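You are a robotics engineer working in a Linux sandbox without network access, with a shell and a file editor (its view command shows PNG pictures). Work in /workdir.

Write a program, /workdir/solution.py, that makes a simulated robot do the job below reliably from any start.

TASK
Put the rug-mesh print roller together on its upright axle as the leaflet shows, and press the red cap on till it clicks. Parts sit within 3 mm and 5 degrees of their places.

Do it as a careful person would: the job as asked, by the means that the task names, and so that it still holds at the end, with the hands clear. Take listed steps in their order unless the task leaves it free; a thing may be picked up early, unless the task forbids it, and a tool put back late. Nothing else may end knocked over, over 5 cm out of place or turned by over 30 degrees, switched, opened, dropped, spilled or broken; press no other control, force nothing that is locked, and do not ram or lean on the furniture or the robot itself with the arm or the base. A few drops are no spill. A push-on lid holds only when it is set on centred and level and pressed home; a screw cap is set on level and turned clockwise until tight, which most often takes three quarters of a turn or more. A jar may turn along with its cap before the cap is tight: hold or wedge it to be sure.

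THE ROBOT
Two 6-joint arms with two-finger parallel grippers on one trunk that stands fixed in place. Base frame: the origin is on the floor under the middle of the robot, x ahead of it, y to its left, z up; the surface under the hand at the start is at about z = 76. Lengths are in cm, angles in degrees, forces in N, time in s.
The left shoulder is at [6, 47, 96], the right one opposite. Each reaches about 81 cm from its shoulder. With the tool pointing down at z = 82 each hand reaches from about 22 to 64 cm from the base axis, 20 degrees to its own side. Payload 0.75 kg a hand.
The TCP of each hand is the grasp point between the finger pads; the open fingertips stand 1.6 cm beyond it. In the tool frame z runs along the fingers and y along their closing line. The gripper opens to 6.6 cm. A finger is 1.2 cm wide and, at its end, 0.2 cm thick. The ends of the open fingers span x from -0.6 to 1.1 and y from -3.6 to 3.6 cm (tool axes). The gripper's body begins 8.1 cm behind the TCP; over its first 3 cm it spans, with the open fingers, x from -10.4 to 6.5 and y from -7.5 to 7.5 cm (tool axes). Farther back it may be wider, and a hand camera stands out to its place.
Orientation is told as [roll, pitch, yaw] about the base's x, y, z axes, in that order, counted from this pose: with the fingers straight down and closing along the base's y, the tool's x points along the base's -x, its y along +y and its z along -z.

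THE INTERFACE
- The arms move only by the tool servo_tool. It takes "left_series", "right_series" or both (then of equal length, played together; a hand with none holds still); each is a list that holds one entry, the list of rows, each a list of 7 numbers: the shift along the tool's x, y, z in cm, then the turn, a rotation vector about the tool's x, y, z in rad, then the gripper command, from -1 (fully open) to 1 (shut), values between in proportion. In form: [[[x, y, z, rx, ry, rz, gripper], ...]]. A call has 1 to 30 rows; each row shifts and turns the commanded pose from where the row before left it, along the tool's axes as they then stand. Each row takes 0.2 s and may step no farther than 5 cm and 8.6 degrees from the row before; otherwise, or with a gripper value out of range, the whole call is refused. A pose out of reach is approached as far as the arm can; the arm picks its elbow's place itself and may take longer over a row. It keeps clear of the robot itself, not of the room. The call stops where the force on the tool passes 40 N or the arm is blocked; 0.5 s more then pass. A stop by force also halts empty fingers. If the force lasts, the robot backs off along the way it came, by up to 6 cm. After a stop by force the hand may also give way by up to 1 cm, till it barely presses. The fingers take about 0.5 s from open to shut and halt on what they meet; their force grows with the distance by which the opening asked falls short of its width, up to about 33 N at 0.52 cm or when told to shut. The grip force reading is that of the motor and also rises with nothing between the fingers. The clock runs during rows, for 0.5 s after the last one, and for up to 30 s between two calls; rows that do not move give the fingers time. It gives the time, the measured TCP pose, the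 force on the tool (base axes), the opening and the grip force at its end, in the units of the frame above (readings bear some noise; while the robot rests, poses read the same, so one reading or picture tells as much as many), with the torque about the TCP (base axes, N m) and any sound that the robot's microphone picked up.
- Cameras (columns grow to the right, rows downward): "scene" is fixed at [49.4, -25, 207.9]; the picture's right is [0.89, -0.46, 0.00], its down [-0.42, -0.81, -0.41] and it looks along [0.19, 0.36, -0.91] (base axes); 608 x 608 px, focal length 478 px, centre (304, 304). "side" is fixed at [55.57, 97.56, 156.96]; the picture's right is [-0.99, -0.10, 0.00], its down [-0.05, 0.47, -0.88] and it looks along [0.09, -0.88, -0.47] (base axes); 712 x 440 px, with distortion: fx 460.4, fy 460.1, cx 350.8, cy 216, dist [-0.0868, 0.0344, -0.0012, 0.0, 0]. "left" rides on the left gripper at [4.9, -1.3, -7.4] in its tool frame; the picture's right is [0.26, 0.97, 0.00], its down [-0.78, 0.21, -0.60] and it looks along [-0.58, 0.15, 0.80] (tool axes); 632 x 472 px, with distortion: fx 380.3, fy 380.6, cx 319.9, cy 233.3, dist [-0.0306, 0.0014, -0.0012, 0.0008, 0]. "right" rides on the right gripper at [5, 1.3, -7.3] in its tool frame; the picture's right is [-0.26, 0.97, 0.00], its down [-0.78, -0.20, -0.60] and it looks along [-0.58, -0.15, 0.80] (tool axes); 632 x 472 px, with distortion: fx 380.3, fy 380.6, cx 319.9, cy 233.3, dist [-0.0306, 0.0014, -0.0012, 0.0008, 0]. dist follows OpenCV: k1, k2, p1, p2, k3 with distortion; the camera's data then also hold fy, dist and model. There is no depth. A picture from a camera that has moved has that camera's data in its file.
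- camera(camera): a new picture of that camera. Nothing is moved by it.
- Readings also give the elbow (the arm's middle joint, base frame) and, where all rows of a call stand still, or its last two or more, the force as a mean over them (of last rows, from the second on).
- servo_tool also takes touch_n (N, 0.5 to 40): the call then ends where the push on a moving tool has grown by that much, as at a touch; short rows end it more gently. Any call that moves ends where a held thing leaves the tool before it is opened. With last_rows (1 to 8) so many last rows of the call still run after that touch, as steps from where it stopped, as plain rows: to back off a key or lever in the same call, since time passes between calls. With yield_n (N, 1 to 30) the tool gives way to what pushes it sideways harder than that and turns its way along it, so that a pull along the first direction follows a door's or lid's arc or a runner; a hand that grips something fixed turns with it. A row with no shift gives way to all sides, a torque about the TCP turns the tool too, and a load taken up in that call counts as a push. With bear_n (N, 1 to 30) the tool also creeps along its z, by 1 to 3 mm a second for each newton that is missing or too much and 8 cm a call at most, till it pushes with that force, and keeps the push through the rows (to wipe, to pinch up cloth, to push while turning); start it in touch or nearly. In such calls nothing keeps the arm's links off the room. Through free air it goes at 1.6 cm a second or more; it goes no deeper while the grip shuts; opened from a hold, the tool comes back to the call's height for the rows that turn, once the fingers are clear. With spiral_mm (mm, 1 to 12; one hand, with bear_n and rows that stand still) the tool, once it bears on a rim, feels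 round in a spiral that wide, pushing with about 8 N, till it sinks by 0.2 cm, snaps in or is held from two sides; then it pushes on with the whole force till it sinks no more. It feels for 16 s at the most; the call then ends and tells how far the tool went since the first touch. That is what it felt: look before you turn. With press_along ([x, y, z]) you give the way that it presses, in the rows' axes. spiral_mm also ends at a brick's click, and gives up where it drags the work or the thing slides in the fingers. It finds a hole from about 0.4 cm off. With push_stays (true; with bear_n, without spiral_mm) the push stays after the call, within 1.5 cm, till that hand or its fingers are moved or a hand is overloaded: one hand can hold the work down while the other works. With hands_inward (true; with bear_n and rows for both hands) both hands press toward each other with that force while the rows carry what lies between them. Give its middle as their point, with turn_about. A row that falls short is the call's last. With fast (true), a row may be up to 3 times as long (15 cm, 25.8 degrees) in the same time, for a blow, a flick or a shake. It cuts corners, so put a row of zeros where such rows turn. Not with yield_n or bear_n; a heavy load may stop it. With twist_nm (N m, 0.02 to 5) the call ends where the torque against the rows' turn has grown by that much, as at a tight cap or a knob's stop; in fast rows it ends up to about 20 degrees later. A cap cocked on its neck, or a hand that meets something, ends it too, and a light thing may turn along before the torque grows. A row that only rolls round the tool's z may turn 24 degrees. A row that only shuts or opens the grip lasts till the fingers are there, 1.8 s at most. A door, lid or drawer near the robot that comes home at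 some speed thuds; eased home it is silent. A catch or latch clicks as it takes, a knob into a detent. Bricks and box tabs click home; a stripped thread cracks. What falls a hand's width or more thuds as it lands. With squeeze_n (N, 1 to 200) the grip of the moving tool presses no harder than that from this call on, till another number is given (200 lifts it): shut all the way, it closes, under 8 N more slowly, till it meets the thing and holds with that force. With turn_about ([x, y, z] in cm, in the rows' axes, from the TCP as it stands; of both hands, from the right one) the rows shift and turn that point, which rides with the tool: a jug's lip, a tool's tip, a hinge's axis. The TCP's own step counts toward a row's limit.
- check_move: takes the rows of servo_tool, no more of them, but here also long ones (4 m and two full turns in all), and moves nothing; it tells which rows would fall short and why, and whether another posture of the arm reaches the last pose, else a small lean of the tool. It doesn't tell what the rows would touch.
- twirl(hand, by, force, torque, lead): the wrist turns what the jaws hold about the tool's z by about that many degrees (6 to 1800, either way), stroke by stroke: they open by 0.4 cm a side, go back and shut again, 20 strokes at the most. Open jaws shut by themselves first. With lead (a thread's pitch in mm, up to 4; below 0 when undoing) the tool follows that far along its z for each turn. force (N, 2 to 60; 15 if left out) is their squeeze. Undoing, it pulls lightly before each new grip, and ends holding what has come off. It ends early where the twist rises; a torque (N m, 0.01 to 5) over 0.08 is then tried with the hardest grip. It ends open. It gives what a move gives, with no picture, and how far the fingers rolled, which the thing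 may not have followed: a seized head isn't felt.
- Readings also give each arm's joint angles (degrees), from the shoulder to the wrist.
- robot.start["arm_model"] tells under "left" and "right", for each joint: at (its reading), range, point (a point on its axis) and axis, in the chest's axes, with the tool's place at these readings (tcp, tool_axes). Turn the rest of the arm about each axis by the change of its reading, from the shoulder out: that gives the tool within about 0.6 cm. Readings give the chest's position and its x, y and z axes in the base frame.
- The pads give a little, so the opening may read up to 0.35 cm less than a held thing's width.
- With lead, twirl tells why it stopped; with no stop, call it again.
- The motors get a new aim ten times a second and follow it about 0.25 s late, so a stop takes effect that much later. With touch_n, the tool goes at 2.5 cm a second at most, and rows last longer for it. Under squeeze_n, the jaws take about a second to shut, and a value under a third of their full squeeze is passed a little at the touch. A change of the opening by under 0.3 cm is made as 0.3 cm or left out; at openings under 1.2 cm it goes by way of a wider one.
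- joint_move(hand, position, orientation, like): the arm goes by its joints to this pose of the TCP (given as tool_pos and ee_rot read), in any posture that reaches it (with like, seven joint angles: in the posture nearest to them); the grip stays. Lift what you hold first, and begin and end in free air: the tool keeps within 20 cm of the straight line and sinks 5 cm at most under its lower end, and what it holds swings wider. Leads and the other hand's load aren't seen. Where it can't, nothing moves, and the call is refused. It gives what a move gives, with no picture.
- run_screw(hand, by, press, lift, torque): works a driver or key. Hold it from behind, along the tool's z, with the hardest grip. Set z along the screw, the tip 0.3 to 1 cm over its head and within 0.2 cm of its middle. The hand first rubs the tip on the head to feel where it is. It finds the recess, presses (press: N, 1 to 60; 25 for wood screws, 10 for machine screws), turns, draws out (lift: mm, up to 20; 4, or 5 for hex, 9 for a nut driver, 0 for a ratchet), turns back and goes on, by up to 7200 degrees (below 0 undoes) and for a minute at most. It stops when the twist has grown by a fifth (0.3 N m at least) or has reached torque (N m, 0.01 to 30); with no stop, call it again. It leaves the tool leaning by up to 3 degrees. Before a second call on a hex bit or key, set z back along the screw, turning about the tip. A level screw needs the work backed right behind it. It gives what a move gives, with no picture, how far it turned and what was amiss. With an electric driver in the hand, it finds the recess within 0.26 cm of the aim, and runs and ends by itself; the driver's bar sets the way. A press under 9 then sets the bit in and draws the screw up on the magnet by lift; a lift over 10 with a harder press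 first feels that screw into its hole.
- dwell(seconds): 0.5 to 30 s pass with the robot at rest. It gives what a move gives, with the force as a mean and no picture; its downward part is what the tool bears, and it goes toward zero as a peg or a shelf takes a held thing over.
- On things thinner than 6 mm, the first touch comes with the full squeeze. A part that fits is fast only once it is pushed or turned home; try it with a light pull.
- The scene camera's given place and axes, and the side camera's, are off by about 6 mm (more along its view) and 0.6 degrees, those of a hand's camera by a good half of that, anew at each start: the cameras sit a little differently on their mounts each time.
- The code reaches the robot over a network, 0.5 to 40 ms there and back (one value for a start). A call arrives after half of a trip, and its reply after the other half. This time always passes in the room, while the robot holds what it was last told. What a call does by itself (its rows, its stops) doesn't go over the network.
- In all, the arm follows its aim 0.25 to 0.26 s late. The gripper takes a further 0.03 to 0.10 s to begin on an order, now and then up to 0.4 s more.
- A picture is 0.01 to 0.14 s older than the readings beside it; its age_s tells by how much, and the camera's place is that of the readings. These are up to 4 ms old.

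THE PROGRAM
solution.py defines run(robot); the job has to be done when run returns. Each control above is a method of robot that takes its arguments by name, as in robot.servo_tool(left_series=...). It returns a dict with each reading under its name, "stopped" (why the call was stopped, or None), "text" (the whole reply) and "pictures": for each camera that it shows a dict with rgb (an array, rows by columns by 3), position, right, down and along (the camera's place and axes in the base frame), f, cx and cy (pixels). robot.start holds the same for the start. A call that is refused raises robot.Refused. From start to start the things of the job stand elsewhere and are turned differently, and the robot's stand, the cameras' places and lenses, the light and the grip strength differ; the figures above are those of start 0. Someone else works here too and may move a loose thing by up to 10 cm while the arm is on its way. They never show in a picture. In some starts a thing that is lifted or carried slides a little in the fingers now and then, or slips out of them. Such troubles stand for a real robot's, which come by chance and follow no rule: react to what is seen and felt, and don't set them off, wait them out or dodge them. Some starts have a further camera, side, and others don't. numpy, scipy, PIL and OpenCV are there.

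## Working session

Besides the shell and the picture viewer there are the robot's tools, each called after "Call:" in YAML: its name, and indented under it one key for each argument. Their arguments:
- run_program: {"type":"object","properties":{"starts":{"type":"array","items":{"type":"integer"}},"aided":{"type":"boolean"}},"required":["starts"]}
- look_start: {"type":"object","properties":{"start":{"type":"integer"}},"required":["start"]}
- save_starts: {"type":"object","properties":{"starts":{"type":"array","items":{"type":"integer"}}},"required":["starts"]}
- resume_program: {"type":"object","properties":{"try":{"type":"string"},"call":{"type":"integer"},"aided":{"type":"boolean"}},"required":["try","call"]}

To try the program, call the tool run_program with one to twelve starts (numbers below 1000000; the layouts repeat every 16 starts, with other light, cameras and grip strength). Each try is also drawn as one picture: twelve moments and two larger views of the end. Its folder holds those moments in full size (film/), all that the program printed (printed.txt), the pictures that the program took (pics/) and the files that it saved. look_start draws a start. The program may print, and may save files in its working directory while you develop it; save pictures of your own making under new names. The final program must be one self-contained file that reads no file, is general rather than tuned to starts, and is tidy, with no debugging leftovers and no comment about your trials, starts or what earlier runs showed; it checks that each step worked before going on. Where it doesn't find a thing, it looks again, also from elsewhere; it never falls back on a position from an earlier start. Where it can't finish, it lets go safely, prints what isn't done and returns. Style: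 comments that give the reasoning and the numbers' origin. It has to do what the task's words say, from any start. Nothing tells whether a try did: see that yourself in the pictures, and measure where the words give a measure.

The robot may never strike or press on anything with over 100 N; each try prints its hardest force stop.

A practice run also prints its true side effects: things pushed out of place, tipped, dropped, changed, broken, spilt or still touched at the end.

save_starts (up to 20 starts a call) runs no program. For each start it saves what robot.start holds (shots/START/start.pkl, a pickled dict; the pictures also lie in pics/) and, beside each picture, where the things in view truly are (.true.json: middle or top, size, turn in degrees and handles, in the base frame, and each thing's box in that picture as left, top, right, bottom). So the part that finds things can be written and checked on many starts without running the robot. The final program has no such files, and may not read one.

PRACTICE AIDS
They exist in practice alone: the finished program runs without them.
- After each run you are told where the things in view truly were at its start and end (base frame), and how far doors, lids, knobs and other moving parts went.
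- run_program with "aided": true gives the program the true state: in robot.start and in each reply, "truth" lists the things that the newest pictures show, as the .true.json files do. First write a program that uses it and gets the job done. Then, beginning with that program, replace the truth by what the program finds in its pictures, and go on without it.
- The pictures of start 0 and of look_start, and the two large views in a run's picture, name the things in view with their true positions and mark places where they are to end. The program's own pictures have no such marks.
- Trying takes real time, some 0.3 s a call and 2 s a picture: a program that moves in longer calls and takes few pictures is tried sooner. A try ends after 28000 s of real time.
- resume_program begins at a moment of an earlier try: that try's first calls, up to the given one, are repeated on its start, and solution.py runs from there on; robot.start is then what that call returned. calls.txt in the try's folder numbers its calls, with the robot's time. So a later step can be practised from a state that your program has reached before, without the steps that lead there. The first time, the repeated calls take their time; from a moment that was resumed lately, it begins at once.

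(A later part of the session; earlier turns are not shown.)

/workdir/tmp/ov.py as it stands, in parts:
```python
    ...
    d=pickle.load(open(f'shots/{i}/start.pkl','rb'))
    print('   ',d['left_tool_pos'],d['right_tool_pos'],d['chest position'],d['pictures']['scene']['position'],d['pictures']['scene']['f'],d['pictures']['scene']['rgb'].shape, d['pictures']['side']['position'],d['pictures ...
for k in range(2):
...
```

View /workdir/tmp/a.png

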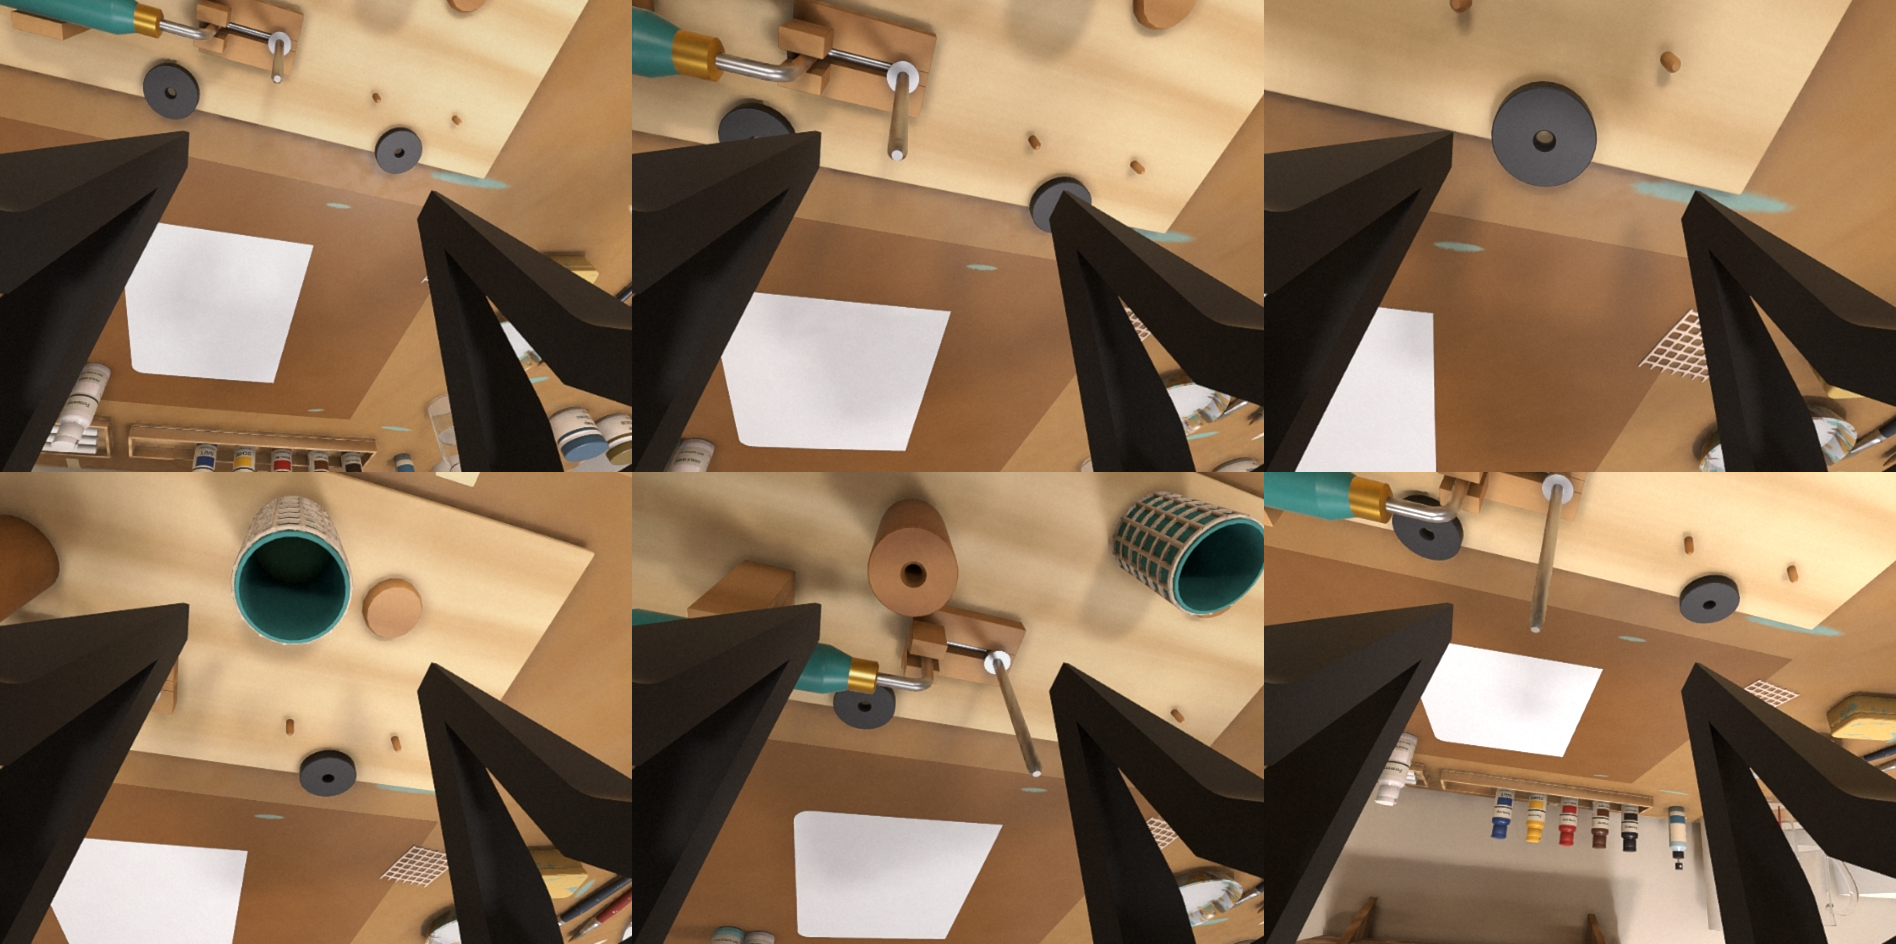

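View /workdir/runs/002_start0/film.png

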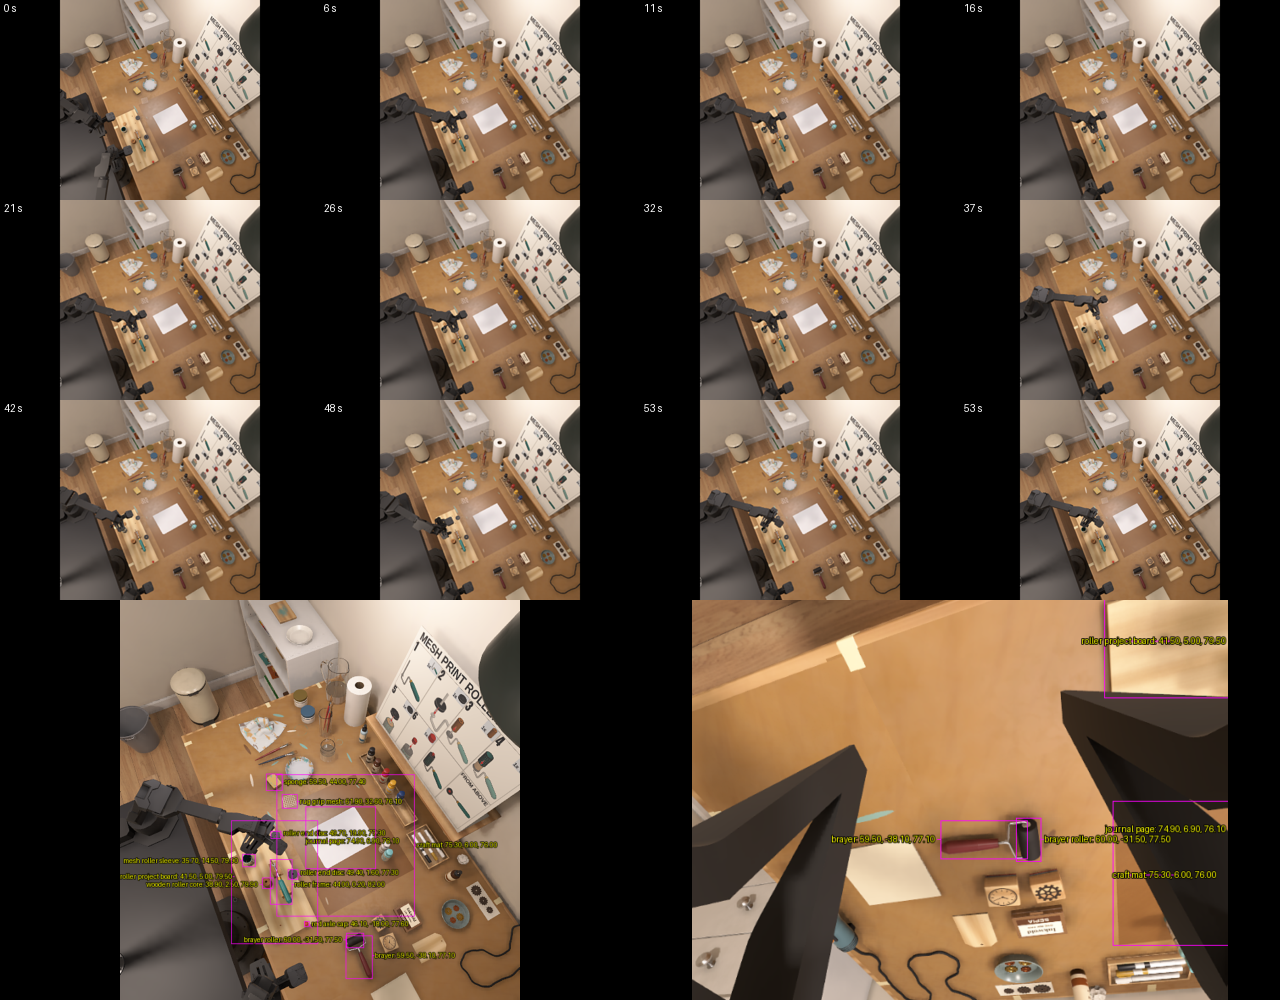

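```bash
cd /workdir; cat > dev/tools.py <<'E'
import json,cv2,numpy as np,pickle,glob,os
from scipy.spatial.transform import Rotation as Rot
def load(path):
    path=path.replace('.png','').replace('.json','')
    d=json.load(open(path+'.json')); d['rgb']=cv2.imread(path+'.png')[:,:,::-1].copy()
    return d
def KD(d):
    return np.array([[d['f'],0,d['cx']],[0,d.get('fy',d['f']),d['cy']],[0,0,1.]]),np.array(d.get('dist',[0]*5),float)
def pose(d):
    R=np.array([d['right'],d['down'],d['along']],float).T
    u,s,v=np.linalg.svd(R); return u@v,np.array(d['position'],float)
def proj(d,P,Rp=None):
    R,p=Rp or pose(d); K,D=KD(d)
    c=(np.atleast_2d(P)-p)@R
    uv=cv2.projectPoints(c.astype(float),np.zeros(3),np.zeros(3),K,D)[0][:,0]
    uv[c[:,2]<1]=-1e4
    return uv
def grid(ims,n):
    ims=list(ims)
    while len(ims)%n: ims.append(ims[0]*0)
    return np.vstack([np.hstack(ims[i:i+n]) for i in range(0,len(ims),n)])
def save(path,rgb): cv2.imwrite(path,np.ascontiguousarray(rgb[:,:,::-1]))
def seg(a,b,n=200): return np.linspace(a,b,n)
def circ(c,r,n=60):
    t=np.linspace(0,2*np.pi,n); return np.array(c)+r*np.c_[np.cos(t),np.sin(t),0*t]
def draw(im,uv,col=(255,0,255),s=1):
    for u,v in uv:
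        u=int(round((u+.5)*s-.5));v=int(round((v+.5)*s-.5))
        if 0<=u<im.shape[1] and 0<=v<im.shape[0]: im[v,u]=col
E
cat > tmp/t1.py <<'E'
import sys; sys.path.insert(0,'dev')
from tools import *
out=[]
for n in ['005','052','057','061','066','071']:
    d=load(f'runs/002_start0/pics/{n}_left'); im=d['rgb'].copy()
    B=np.array([[32.5,-19,76.9],[50.5,-19,76.9],[50.5,29,76.9],[32.5,29,76.9]])
    M=np.array([[95.6, -19.2, 76.0], [95.6, 31.2, 76.0], [55.0, 31.3, 76.0], [55.0, -19.2, 76.0]])
    P=[seg(B[i],B[(i+1)%4]) for i in range(4)]+[seg(M[i],M[(i+1)%4]) for i in range(4)]+[circ([49.7,19.9,77.7],1.9),circ([49.4,1.6,77.7],1.9),circ([38.9,2.5,82.9],1.65),circ([35.7,14.5,82.9],2.),seg([44,8.6,78],[44,8.6,87.3])]
    draw(im,proj(d,np.vstack(P)),(0,0,255)); out.append(im)
save('tmp/a.png',grid(out,3))
E
python3 tmp/t1.py
```

```text
(no output)
```

View /workdir/tmp/a.png

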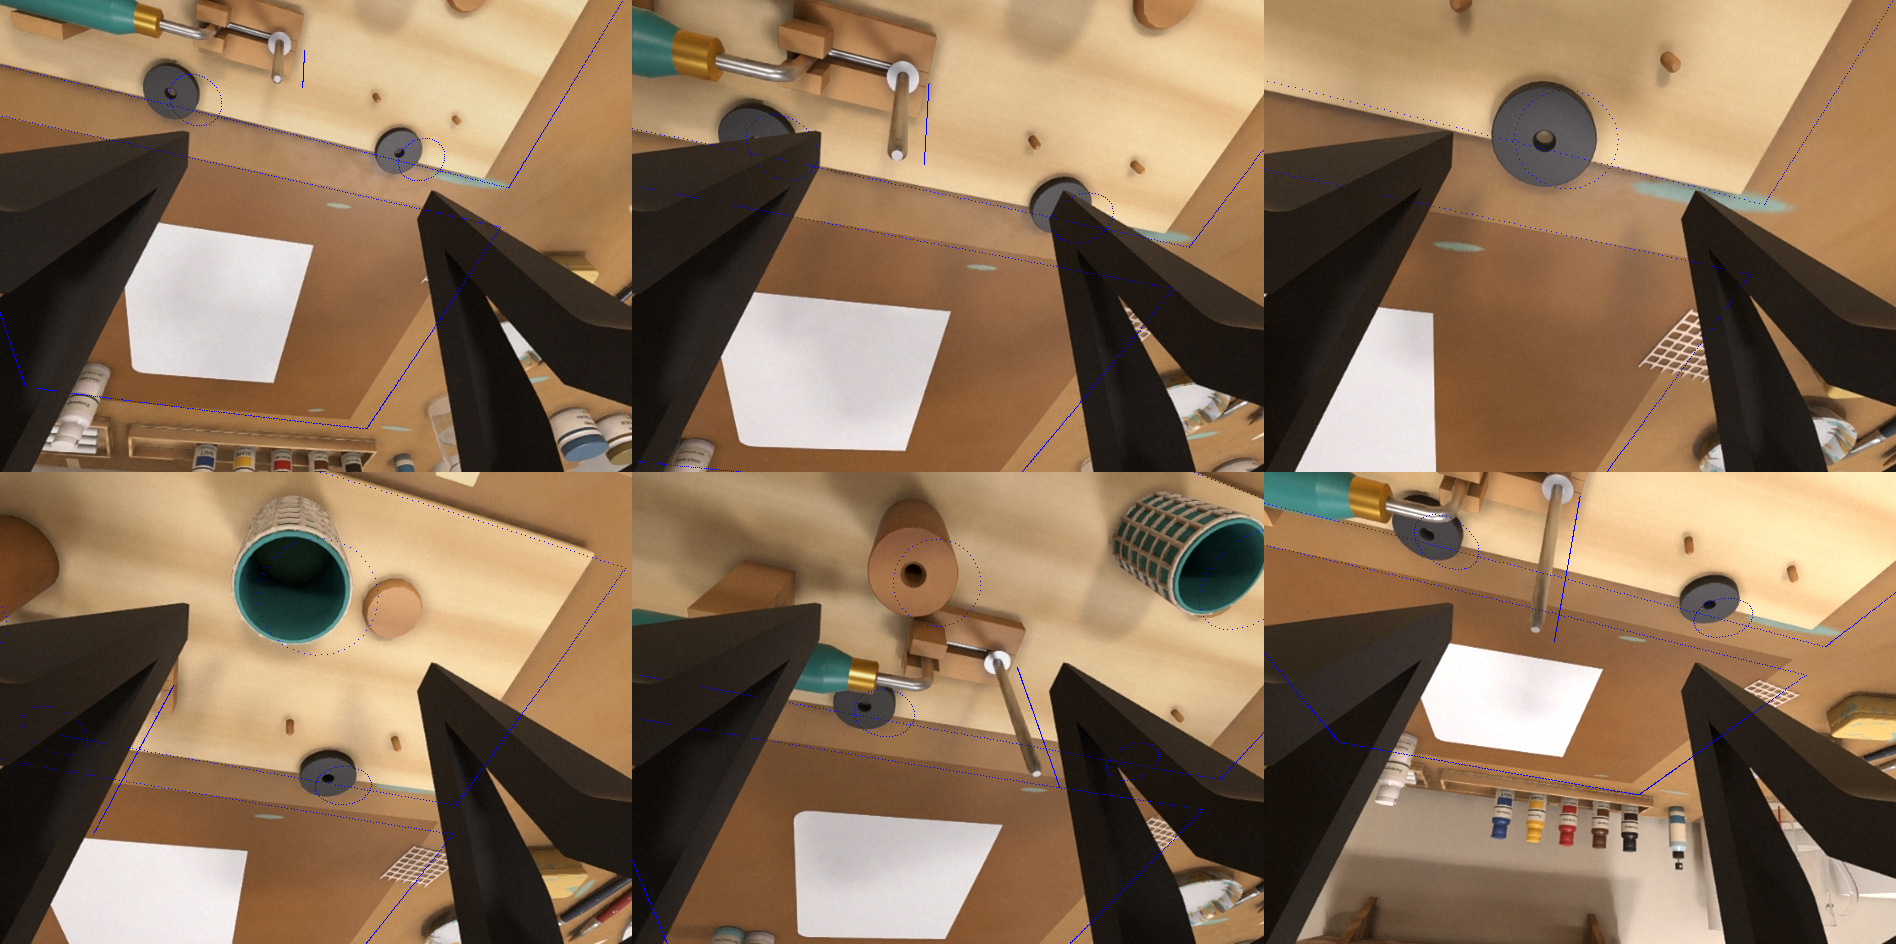

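```bash
cd /workdir; cat > dev/base0.py <<'E'
import numpy as np, pickle, os, sys, time
from scipy.spatial.transform import Rotation as Rot
R0=np.diag([-1.,1,-1])
SH={'left':np.array([6,47,96.]),'right':np.array([6,-47,96.])}
def Rof(e): return Rot.from_euler('xyz',e,degrees=True).as_matrix()@R0
def eof(R): return Rot.from_matrix(R@R0).as_euler('xyz',degrees=True)
def ori(yaw,lean,roll=0): return Rof([roll,-lean,yaw])
def radial(h,p): d=np.array(p[:2])-SH[h][:2]; return np.degrees(np.arctan2(d[1],d[0]))
LOG=[]
class Arm:
    def __init__(s,robot,h):
        s.robot=robot; s.h=h; s.r=robot.start; s.p=np.array(s.r[h+'_tool_pos']); s.R=Rof(s.r[h+'_ee_rot']); s.g=-1
    def pos(s): return np.array(s.r[s.h+'_tool_pos'])
    def rot(s): return Rof(s.r[s.h+'_ee_rot'])
    def log(s,tag,**k):
        LOG.append(dict(tag=tag,h=s.h,cp=s.p.copy(),cR=s.R.copy(),r={a:b for a,b in s.r.items() if a not in('pictures','text')},**k))
    def show(s,tag):
        r=s.r;h=s.h
        print(tag,h,r['time_s'],'cmd',s.p.round(2),'d',(s.pos()-s.p).round(2),'dr',np.degrees(Rot.from_matrix(s.R.T@s.rot()).as_rotvec()).round(1),'F',r[h+'_contact_force'],'q',r[h+'_joint angles'],r[h+'_finger_gap'],r['stopped'])
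    def rows(s,p,R=None,step=3.,turn=7.,n=None):
        p=np.array(p,float); R=s.R if R is None else R
        w=Rot.from_matrix(s.R.T@R).as_rotvec()
        n=n or max(1,int(np.ceil(max(np.linalg.norm(p-s.p)/step,np.degrees(np.linalg.norm(w))/turn))))
        d=(p-s.p)/n; out=[]; dR=Rot.from_rotvec(w/n).as_matrix()
        for i in range(n):
            out.append([*map(float,s.R.T@d),*map(float,w/n),float(s.g)]); s.R=s.R@dR
        s.p=p
        return out
    def play(s,rows,**k):
        for i in range(0,len(rows),30):
            s.r=s.robot.servo_tool(**{s.h+'_series':[rows[i:i+30]]},**k)
            if s.r['stopped']: print('STOP',s.r['stopped']); break
        s.log('move')
    def still(s,n=1): return [[0,0,0,0,0,0,float(s.g)]]*n
    def move(s,p,R=None,wait=1,step=3.,**k): s.play(s.rows(p,R,step)+s.still(wait),**k)
    def via(s,p,R,z=99):
        rows=s.rows([*s.p[:2],max(s.p[2],z)])+s.rows([p[0],p[1],max(p[2],z)],R)+s.rows(p)+s.still(1); s.play(rows)
    def pic(s,tag='',cam=None):
        r=s.robot.camera(camera=cam or s.h); p=r['pictures'][cam or s.h]
        s.log('pic',name=tag,cam=cam or s.h,pic=p,truth=r.get('truth')); return p
def dump(robot):
    pickle.dump(dict(log=LOG,start=robot.start),open('log.pkl','wb'))
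def thing(r,name): return [t for t in r['truth'] if t['name']==name]
E
cat > dev/exp1.py <<'E'
def run(robot):
    A={h:Arm(robot,h) for h in SH}
    b=np.array(thing(robot.start,'roller project board')[0]['centre']); ax=np.array([b[0]+2.5,b[1]+3.6,87.3])
    for h,sg in (('right',-1),('left',1)):
        A[h].move([30,sg*36,103],ori(-sg*25,0))
    for h,sg in (('left',1),('right',-1)):
        a=A[h]
        views=[]
        for x,y,z,yaw,lean in [(28,14,104,0,0),(28,14,104,-sg*45,0),(30,2,100,-sg*30,10),(34,22,100,-sg*70,5),(36,24,96,-sg*90,10),(30,12,96,0,10),(28,8,94,0,30),(32,20,98,sg*20,0),(38,18,96,-sg*50,-10)]:
            views.append(([x,sg*y,z],ori(yaw,lean),0))
        yaw=radial(h,ax); u=np.array([np.cos(np.radians(yaw)),np.sin(np.radians(yaw)),0]); t=np.array([-u[1],u[0],0])
        far=np.linalg.norm((ax-SH[h])[:2])
        lean=25 if far<61 else 40
        for du,dt,dz in [(-8,0,8),(-4,0,4),(-4,3,4),(-4,0,4),(-4,-3,4),(-4,0,4),(-1,0,4),(-4,0,4),(-7,0,4),(-4,0,4),(-4,0,8),(-4,0,4),(0,0,3),(0,0,6)]:
            views.append((ax+du*u+dt*t+[0,0,dz],ori(yaw,lean),1))
        for i,(p,R,direct) in enumerate(views):
            a.move(p,R,step=2.5); a.show('v%d'%i); a.pic('v')
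        a.move(a.p-8*u+[0,0,4]); a.move([30,sg*36,103],ori(-sg*25,0))
    dump(robot)
E
cat dev/base0.py dev/exp1.py > solution.py
```

```text
(no output)
```

Call:
run_program:
  starts: [3,6]
  aided: true

```text
start 3: the program ran to its end; ended at 87 s after 98 calls; force stops 0; side effects: none; picture: runs/003_start3/film.png
truly, at the start (base frame, cm): roller end disc middle [35.5, 15.2, 77.3], turned -90.0 degrees; wooden roller core middle [39.9, 4.2, 79.9], turned -61.0 degrees; mesh roller sleeve middle [36.8, -11.7, 79.9], turned -142.0 degrees; roller end disc middle [37.4, -3.8, 77.3], turned 65.0 degrees; red axle cap middle [34.1, -19.7, 77.6], turned 174.0 degrees; roller project board middle [41.5, -5.0, 79.5], turned -90.0 degrees; roller frame middle [44.0, -9.8, 82.0], turned -90.0 degrees; rug grip mesh middle [61.9, 22.6, 76.1], its own corners [[59.6, 25.9, 76.1], [58.5, 20.4, 76.1], [64.6, 19.2, 76.1], [65.7, 24.7, 76.1]], 100% lying open; sponge middle [59.5, 34.0, 77.4]
truly, at the end (base frame, cm): roller end disc middle [35.5, 15.2, 77.3], turned -90.0 degrees; wooden roller core middle [39.9, 4.2, 79.9], turned -61.0 degrees; mesh roller sleeve middle [36.8, -11.7, 79.9], turned -142.0 degrees; roller end disc middle [37.4, -3.8, 77.3], turned 65.0 degrees; red axle cap middle [34.1, -19.7, 77.6], turned 174.0 degrees; roller frame middle [44.0, -9.8, 82.0], turned -90.0 degrees; sponge middle [59.5, 34.0, 77.4]; brayer roller middle [60.0, -41.5, 77.5], turned to 0.3 degrees (shut 0.0, open 360.0); brayer middle [59.5, -48.1, 77.1], turned 86.0 degrees; roller project board middle [41.5, -5.0, 79.5], turned -90.0 degrees; rug grip mesh middle [61.9, 22.6, 76.1], its own corners [[59.6, 25.9, 76.1], [58.5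, 20.4, 76.1], [64.6, 19.2, 76.1], [65.7, 24.7, 76.1]], 100% lying open
truly, parts that move: brayer roller turns from 0 (shut) to 360 (open) degrees: 0.3 at the start, 0.3 to 0.3 on the way, 0.3 at the end
0, 1.0, 4.3] q [72.9, 14.5, 0.0, 98.7, -33.2, 61.5, 87.8] 6.6 None
v7 right 63.2 cmd [ 32. -20.  98.] d [-0.16 -0.04 -0.71] dr [ 1.   0.3 -0. ] F [-0.9, 1.5, -5.4] q [46.3, 5.5, 0.0, 100.1, -0.1, 75.5, 66.3] 6.6 None
v8 right 66.1 cmd [ 38. -18.  96.] d [-0.32  0.03  0.04] dr [-0.1 -0.   0. ] F [-9.6, -6.9, -4.0] q [43.0, 22.5, 0.0, 78.5, -1.1, 89.0, -6.9] 6.6 None
v9 right 68.1 cmd [38.88 -7.55 95.3 ] d [ 0.36 -0.18 -0.62] dr [ 0.1  1.1 -0.1] F [9.0, 9.5, -0.7] q [49.7, 18.1, 0.0, 90.8, 0.3, 47.2, -0.8] 6.6 None
v10 right 69.4 cmd [41.44 -4.47 91.3 ] d [ 0.03 -0.41 -0.16] dr [-0.   0.7 -0.1] F [-7.5, -8.9, -0.3] q [49.8, 26.8, 0.0, 84.1, 0.2, 44.8, -0.6] 6.6 None
v11 right 70.5 cmd [39.13 -2.55 91.3 ] d [-0.13 -0.15 -0.18] dr [-0.   0.6 -0.3] F [-6.8, -10.1, 0.1] q [53.8, 27.1, 0.0, 83.8, -2.1, 44.8, 4.5] 6.6 None
v12 right 71.7 cmd [41.44 -4.47 91.3 ] d [-0.15 -0.05 -0.21] dr [-0.   0.6 -0. ] F [0.1, 0.1, 0.5] q [50.3, 27.1, 0.0, 83.8, 0.0, 44.7, 0.0] 6.6 None
v13 right 72.8 cmd [43.74 -6.39 91.3 ] d [-0.22 -0.07 -0.23] dr [-0.1  0.6 -0.1] F [-4.8, -4.1, 0.1] q [46.6, 27.1, 0.0, 83.8, 2.3, 44.7, -5.0] 6.6 None
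v14 right 73.9 cmd [41.44 -4.47 91.3 ] d [ 0.01 -0.1  -0.2 ] dr [-0.1  0.4 -0.3] F [3.6, 3.9, 1.1] q [50.1, 27.1, 0.0, 83.8, 0.2, 44.6, -0.6] 6.6 None
v15 right 75.1 cmd [43.36 -2.17 91.3 ] d [-0.16 -0.31 -0.18] dr [-0.1  0.5 -0.2] F [-8.9, -10.7, -1.0] q [50.0, 32.3, 0.0, 74.8, 0.2, 48.4, -0.5] 6.6 None
v16 right 76.2 cmd [41.44 -4.47 91.3 ] d [ 0.03 -0.1  -1.02] dr [-0.1  1.3 -0.2] F [9.4, 10.5, -2.0] q [50.1, 28.1, 0.0, 83.5, 0.2, 44.7, -0.6] 6.6 None
v17 right 77.3 cmd [39.52 -6.78 91.3 ] d [ 0.02 -0.06 -0.87] dr [-0.1  1.2 -0.3] F [9.0, 9.7, -1.2] q [50.1, 22.7, 0.0, 92.3, 0.3, 41.2, -0.6] 6.6 None
v18 right 78.5 cmd [41.44 -4.47 91.3 ] d [-0.17 -0.32 -0.22] dr [-0.1  0.5 -0.2] F [-8.5, -9.2, -1.5] q [50.1, 26.6, 0.0, 84.7, 0.2, 44.2, -0.6] 6.6 None
v19 right 79.6 cmd [41.44 -4.47 95.3 ] d [-0.16 -0.36 -1.58] dr [-0.1  1.9 -0.2] F [0.0, -0.1, -5.9] q [50.0, 25.6, 0.0, 80.6, 0.2, 50.8, -0.5] 6.6 None
v20 right 80.7 cmd [41.44 -4.47 91.3 ] d [ 0.09 -0.03  0.46] dr [-0.1 -0.2 -0.2] F [0.5, 1.1, 4.5] q [50.1, 26.5, 0.0, 83.7, 0.2, 44.6, -0.5] 6.6 None
v21 right 81.9 cmd [44.  -1.4 90.3] d [-0.08 -0.24 -0.26] dr [-0.1  0.6 -0.2] F [-9.2, -10.6, -0.6] q [50.1, 35.3, 0.0, 71.8, 0.2, 48.5, -0.5] 6.6 None
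v22 right 83.0 cmd [44.  -1.4 93.3] d [-0.11 -0.3  -1.86] dr [-0.1  2.1 -0.2] F [0.9, 0.0, -5.7] q [50.0, 35.3, 0.0, 68.7, 0.2, 53.3, -0.5] 6.6 None

start 6: the program ran to its end; ended at 87 s after 98 calls; force stops 0; side effects: none; picture: runs/003_start6/film.png
truly, at the start (base frame, cm): roller end disc middle [47.5, 6.0, 76.4], turned 69.0 degrees; wooden roller core middle [35.3, 11.7, 79.9], turned 92.0 degrees; mesh roller sleeve middle [44.7, -7.7, 79.9], turned 28.0 degrees; roller end disc middle [30.8, 5.9, 77.3], turned -15.0 degrees; red axle cap middle [29.3, -18.4, 77.6], turned -29.0 degrees; roller frame middle [39.0, -4.8, 82.0], turned -90.0 degrees; roller project board middle [36.5, 0.0, 79.5], turned -90.0 degrees; brayer roller middle [55.0, -36.5, 77.5], turned to 0.3 degrees (shut 0.0, open 360.0); rug grip mesh middle [56.9, 27.6, 76.1], its own corners [[54.6, 30.9, 76.1], [53.5, 25.4, 76.1], [59.6, 24.2, 76.1], [60.7, 29.7, 76.1]], 100% lying open; brayer middle [54.5, -43.1, 77.1], turned 86.0 degrees; gear stamp middle [66.5, -35.5, 77.3], turned -86.0 degrees; sponge middle [54.5, 39.0, 77.4]; journal page middle [69.9, 1.8, 76.1], its own corners [[57.0, 10.9, 76.1], [58.1, -7.3, 76.1], [82.3, -6.3, 76.1], [82.0, 11.9, 76.1]], 100% lying open
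truly, at the end (base frame, cm): roller end disc middle [47.5, 6.0, 76.4], turned 69.0 degrees; wooden roller core middle [35.3, 11.7, 79.9], turned 92.0 degrees; mesh roller sleeve middle [44.7, -7.7, 79.9], turned 28.0 degrees; roller end disc middle [30.8, 5.9, 77.3], turned -15.0 degrees; red axle cap middle [29.3, -18.4, 77.6], turned -29.0 degrees; sponge middle [54.5, 39.0, 77.4]; brayer roller middle [55.0, -36.5, 77.5], turned to 0.3 degrees (shut 0.0, open 360.0); roller frame middle [39.0, -4.8, 82.0], turned -90.0 degrees; brayer middle [54.5, -43.1, 77.1], turned 86.0 degrees; rug grip mesh middle [56.9, 27.6, 76.1], its own corners [[54.6, 30.9, 76.1], [53.5, 25.4, 76.1], [59.6, 24.2, 76.1], [60.7, 29.7, 76.1]], 100% lying open; flat brush middle [61.4, 50.6, 76.6], turned -4.0 degrees; roller project board middle [36.5, 0.0, 79.5], turned -90.0 degrees; gear stamp middle [66.5, -35.5, 77.3], turned -86.0 degrees; narrow brush middle [60.9, 55.1, 76.6], turned 3.0 degrees; clock stamp middle [66.0, -43.0, 77.3], turned -97.0 degrees
truly, parts that move: brayer roller turns from 0 (shut) to 360 (open) degrees: 0.3 at the start, 0.3 to 0.3 on the way, 0.3 at the end
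[72.9, 14.3, 0.0, 98.9, -33.4, 61.5, 87.8] 6.59 None
v7 right 62.6 cmd [ 32. -20.  98.] d [-0.32 -0.01 -0.6 ] dr [ 0.6  0.2 -0. ] F [0.6, 1.3, -5.6] q [46.4, 5.0, 0.0, 100.5, 0.0, 75.2, 66.3] 6.59 None
v8 right 65.5 cmd [ 38. -18.  96.] d [-0.31  0.16  0.17] dr [-0.1 -0.1  0.1] F [-9.2, -7.3, -2.3] q [43.1, 22.5, 0.0, 78.2, -1.0, 89.1, -6.8] 6.59 None
v9 right 67.8 cmd [34.63 -3.1  95.3 ] d [ 0.32 -0.04 -0.47] dr [ 0.6  0.7 -0.2] F [4.9, 8.4, -0.1] q [56.8, 19.9, 0.0, 87.9, -0.7, 48.0, 0.2] 6.59 None
v10 right 69.1 cmd [36.81  0.25 91.3 ] d [ 0.21 -0.23 -0.14] dr [ 0.6  0.5 -0.1] F [-6.3, -9.7, 0.9] q [56.8, 29.0, 0.0, 80.5, -0.6, 46.0, 0.2] 6.59 None
v11 right 70.2 cmd [34.3   1.89 91.3 ] d [ 0.27 -0.26 -0.18] dr [ 0.5  0.3 -0.2] F [-4.2, -10.8, -0.5] q [60.2, 29.1, 0.0, 80.4, -2.6, 45.9, 4.6] 6.59 None
v12 right 71.4 cmd [36.81  0.25 91.3 ] d [-0.01  0.01 -0.24] dr [ 0.5  0.3 -0. ] F [2.9, 6.9, 1.1] q [57.1, 29.2, 0.0, 80.5, -0.8, 45.8, 0.7] 6.59 None
v13 right 72.5 cmd [39.33 -1.39 91.3 ] d [ 0.07 -0.12 -0.22] dr [ 0.4  0.2 -0. ] F [2.6, 3.2, 0.8] q [53.3, 29.2, 0.0, 80.4, 1.5, 45.7, -4.3] 6.59 None
v14 right 73.6 cmd [36.81  0.25 91.3 ] d [ 0.15 -0.2  -0.38] dr [ 0.4  0.4 -0.3] F [3.7, 5.3, 1.1] q [56.8, 29.1, 0.0, 80.8, -0.5, 45.6, 0.0] 6.59 None
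v15 right 74.8 cmd [38.45  2.76 91.3 ] d [-0.02 -0.42 -0.05] dr [ 0.4  0.2 -0.3] F [-6.1, -11.3, -0.6] q [56.8, 34.3, 0.0, 71.3, -0.5, 49.7, 0.0] 6.59 None
v16 right 75.9 cmd [36.81  0.25 91.3 ] d [ 0.25 -0.07 -1.08] dr [ 0.4  1.1 -0.2] F [8.7, 11.0, -2.4] q [56.8, 30.3, 0.0, 80.0, -0.6, 45.9, 0.0] 6.59 None
v17 right 77.0 cmd [35.18 -2.26 91.3 ] d [ 0.24 -0.09 -0.92] dr [ 0.4  1.  -0.2] F [7.2, 9.9, -2.9] q [56.8, 24.6, 0.0, 89.3, -0.6, 42.1, 0.0] 6.59 None
v18 right 78.2 cmd [36.81  0.25 91.3 ] d [ 0.04 -0.33 -0.05] dr [ 0.5  0.2 -0.1] F [-6.1, -10.2, 0.0] q [56.8, 28.5, 0.0, 81.2, -0.7, 45.5, 0.3] 6.59 None
v19 right 79.3 cmd [36.81  0.25 95.3 ] d [ 0.06 -0.28 -1.61] dr [ 0.5  1.7 -0.1] F [-0.2, 1.1, -4.9] q [56.9, 28.0, 0.0, 76.9, -0.7, 51.9, 0.3] 6.59 None
v20 right 80.4 cmd [36.81  0.25 91.3 ] d [ 0.26 -0.03  0.45] dr [ 0.5 -0.4 -0.1] F [0.1, 1.8, 3.1] q [56.8, 28.6, 0.0, 80.2, -0.7, 45.8, 0.3] 6.59 None
v21 right 81.6 cmd [39.   3.6 90.3] d [-0.02 -0.38 -0.11] dr [ 0.5  0.3 -0. ] F [-7.4, -12.1, -0.2] q [56.9, 37.1, 0.0, 68.4, -0.6, 49.8, 0.3] 6.59 None
v22 right 82.7 cmd [39.   3.6 93.3] d [-0.06 -0.43 -1.79] dr [ 0.5  1.8 -0. ] F [0.0, -0.4, -5.8] q [56.9, 37.1, 0.0, 65.3, -0.6, 54.5, 0.3] 6.59 None
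```

```bash
cd /workdir; ls runs/003_start3; cat >> dev/tools.py <<'E'
R0=np.diag([-1.,1,-1])
def Rof(e): return Rot.from_euler('xyz',e,degrees=True).as_matrix()@R0
class Kin:
    def __init__(s,start,h):
        m=start['arm_model'][h]; s.m=m; s.at=np.array(m['at']); s.pt=np.array(m['point'])+np.array([0,0,96.]); s.ax=np.array(m['axis'])
        s.tcp=np.array(m['tcp'])+[0,0,96.]; s.R=np.array(m['tool_axes']).T; s.J=[0,1,3,4,5,6]
    def fk(s,q,jac=False):
        R=np.eye(3); t=np.zeros(3); A=[];P=[]
        for i in s.J:
            a=s.ax[i]/np.linalg.norm(s.ax[i]); A.append(R@a); P.append(R@s.pt[i]+t)
            r=Rot.from_rotvec(a*np.radians(q[i]-s.at[i])).as_matrix()
            t=t+R@(s.pt[i]-r@s.pt[i]); R=R@r
        p=R@s.tcp+t; Rt=R@s.R
        if jac: return p,Rt,np.array([np.r_[np.cross(a,p-c),a] for a,c in zip(A,P)]).T
        return p,Rt
    def ik(s,p,R,q):
        q=np.array(q,float)
        for it in range(20):
            pp,RR,J=s.fk(q,True)
            e=np.r_[p-pp,Rot.from_matrix(R@RR.T).as_rotvec()]
            d=np.degrees(np.linalg.solve(J,e)); q[s.J]+=np.clip(d,-10,10)
            if abs(d).max()<1e-4: break
        return q
E
cat > tmp/t2.py <<'E'
import sys; sys.path.insert(0,'dev')
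from tools import *
np.set_printoptions(linewidth=200,suppress=True,precision=2)
L=pickle.load(open('runs/003_start3/log.pkl','rb'))
prev={}
for e in L['log']:
    if e['tag']!='move': continue
    h=e['h'];k=Kin(L['start'],h); q=np.array(e['r'][h+'_joint angles'])
    p,R=k.fk(q); 
    qc=k.ik(e['cp'],e['cR'],q); qm=k.ik(np.array(e['r'][h+'_tool_pos']),Rof(e['r'][h+'_ee_rot']),q)
    if h=='left': print(h[0],'fkerr',p-e['r'][h+'_tool_pos'],'dcmd',(qc-prev.get(h,qc))[k.J].round(1),'lag',(qc-qm)[k.J])
    prev[h]=qc
E
python3 tmp/t2.py
python3 - <<'E'
import sys; sys.path.insert(0,'/workdir/dev')
from tools import *
L=pickle.load(open('/workdir/runs/003_start3/log.pkl','rb'))
P=[e['pic']['rgb'] for e in L['log'] if e['tag']=='pic']
save('/workdir/tmp/a.png',grid([P[i] for i in [0,1,3,4,6,9,10,21,23,24,32,44]],4))
E
```

```text
calls.txt
film
film.png
log.pkl
pics
printed.txt
solution.py
l fkerr [-0.01  0.   -0.03] dcmd [0. 0. 0. 0. 0. 0.] lag [ 0.13  0.11 -0.12 -0.5   0.21 -0.01]
l fkerr [ 0.01  0.03 -0.05] dcmd [ 31.7  24.8 -29.4   0.    4.5  56.7] lag [ 0.09  0.58 -0.83  0.19  0.49  0.28]
l fkerr [ 0.03  0.05 -0.04] dcmd [  0.  -0.   0.  -0.   0. -45.] lag [ 0.03  0.31 -0.25  0.12  0.02 -0.38]
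l fkerr [ 0.02 -0.02 -0.04] dcmd [  7.8  17.9 -18.   -5.7  -8.1  23.4] lag [ 0.19  0.55 -0.75  0.16 -0.02  0.24]
l fkerr [-0.01  0.01 -0.02] dcmd [-23.7 -23.8  33.4   8.2  -5.7 -64.8] lag [-0.13 -0.23 -0.39 -0.13  0.66 -0.16]
l fkerr [-0.01 -0.01  0.01] dcmd [ -7.4   1.7   6.2   6.6  -8.9 -30.2] lag [-0.12  0.67  0.14 -0.32  0.   -0.11]
l fkerr [-0.01 -0.03 -0.02] dcmd [ 26.5   8.5 -11.4 -18.4   3.3 123. ] lag [ 0.35  0.54 -0.8   0.04  0.42  0.19]
l fkerr [ 0.02  0.01 -0.03] dcmd [ 13.3   3.2   4.2 -23.9  -7.8  25.4] lag [ 0.14  0.42  0.25  0.35  0.08 -0.15]
l fkerr [-0.01 -0.    0.02] dcmd [-26.8 -10.    0.4  33.1  14.8 -22. ] lag [-0.23 -0.58 -0.41  0.06  0.37 -0.24]
l fkerr [-0.02 -0.04  0.05] dcmd [ -3.3  18.2 -21.6  -1.3  13.4 -73.2] lag [-0.27  0.37 -0.31  0.02 -0.06 -0.47]
l fkerr [-0.    0.01 -0.07] dcmd [  9.1  -7.8  22.2   1.3 -64.3   7.1] lag [ 0.36 -0.34  0.19 -0.12 -0.15  0.42]
l fkerr [ 0.01  0.04 -0.07] dcmd [ 0.  10.1 -7.5 -0.  -2.6  0. ] lag [ 0.33  0.33 -0.41  0.08 -0.32  0.13]
l fkerr [ 0.01 -0.01 -0.02] dcmd [-3.8  0.2 -0.3  6.4  0.3 -8.9] lag [-0.09  0.33 -0.46 -0.    0.03 -0.11]
l fkerr [-0.03  0.   -0.07] dcmd [ 3.8 -0.2  0.3 -6.4 -0.3  8.9] lag [ 0.08  0.15 -0.14  0.17 -0.3   0.01]
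l fkerr [0.01 0.02 0.01] dcmd [ 3.8  0.2 -0.3 -6.4  0.3  8.9] lag [ 0.31  0.25 -0.15 -0.23 -0.29  0.63]
l fkerr [ 0.05 -0.01  0.05] dcmd [-3.8 -0.2  0.3  6.4 -0.3 -8.9] lag [-0.17  0.11  0.1   0.22 -0.41 -0.3 ]
l fkerr [-0.03 -0.03 -0.06] dcmd [ 0.   5.2 -8.9 -0.   3.7  0. ] lag [-0.18  0.57 -0.53  0.07 -0.25 -0.1 ]
l fkerr [0.01 0.02 0.03] dcmd [-0.  -5.2  8.9  0.  -3.7 -0. ] lag [-0.15 -1.15  0.54  0.02 -0.5  -0.03]
l fkerr [-0.03 -0.03  0.03] dcmd [-0.  -4.9  8.1  0.  -3.2 -0. ] lag [-0.1  -0.84  0.34 -0.07 -0.4   0.1 ]
l fkerr [-0.    0.02  0.01] dcmd [ 0.   4.9 -8.1 -0.   3.2  0. ] lag [-0.14  0.59 -0.71  0.19  0.02 -0.03]
l fkerr [0.02 0.04 0.03] dcmd [ 0.  -3.2 -3.2 -0.   6.4  0. ] lag [-0.2  -0.84 -0.73  0.45 -0.03 -0.3 ]
l fkerr [-0.02  0.01 -0.06] dcmd [-0.   3.2  3.2  0.  -6.4 -0. ] lag [-0.12  0.64  0.05  0.06 -0.29  0.03]
l fkerr [ 0.    0.05 -0.07] dcmd [  0.    7.8 -11.4  -0.    3.6   0. ] lag [-0.16  0.52 -0.71  0.11 -0.01 -0.04]
l fkerr [0.06 0.02 0.05] dcmd [ 0.  -2.3 -2.2 -0.   4.5  0. ] lag [-0.18 -1.26 -0.49  0.13 -0.05 -0.07]
l fkerr [ 0.01 -0.   -0.07] dcmd [ -0.  -17.1  19.2   0.   -2.1  -0. ] lag [-0.12 -0.91  0.1   0.05  0.01  0.05]
l fkerr [-0.03  0.04 -0.03] dcmd [-27.2 -31.2  15.9  -0.   55.3  -0.4] lag [-0.22  0.04 -0.25 -0.71  0.61  0.17]
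```

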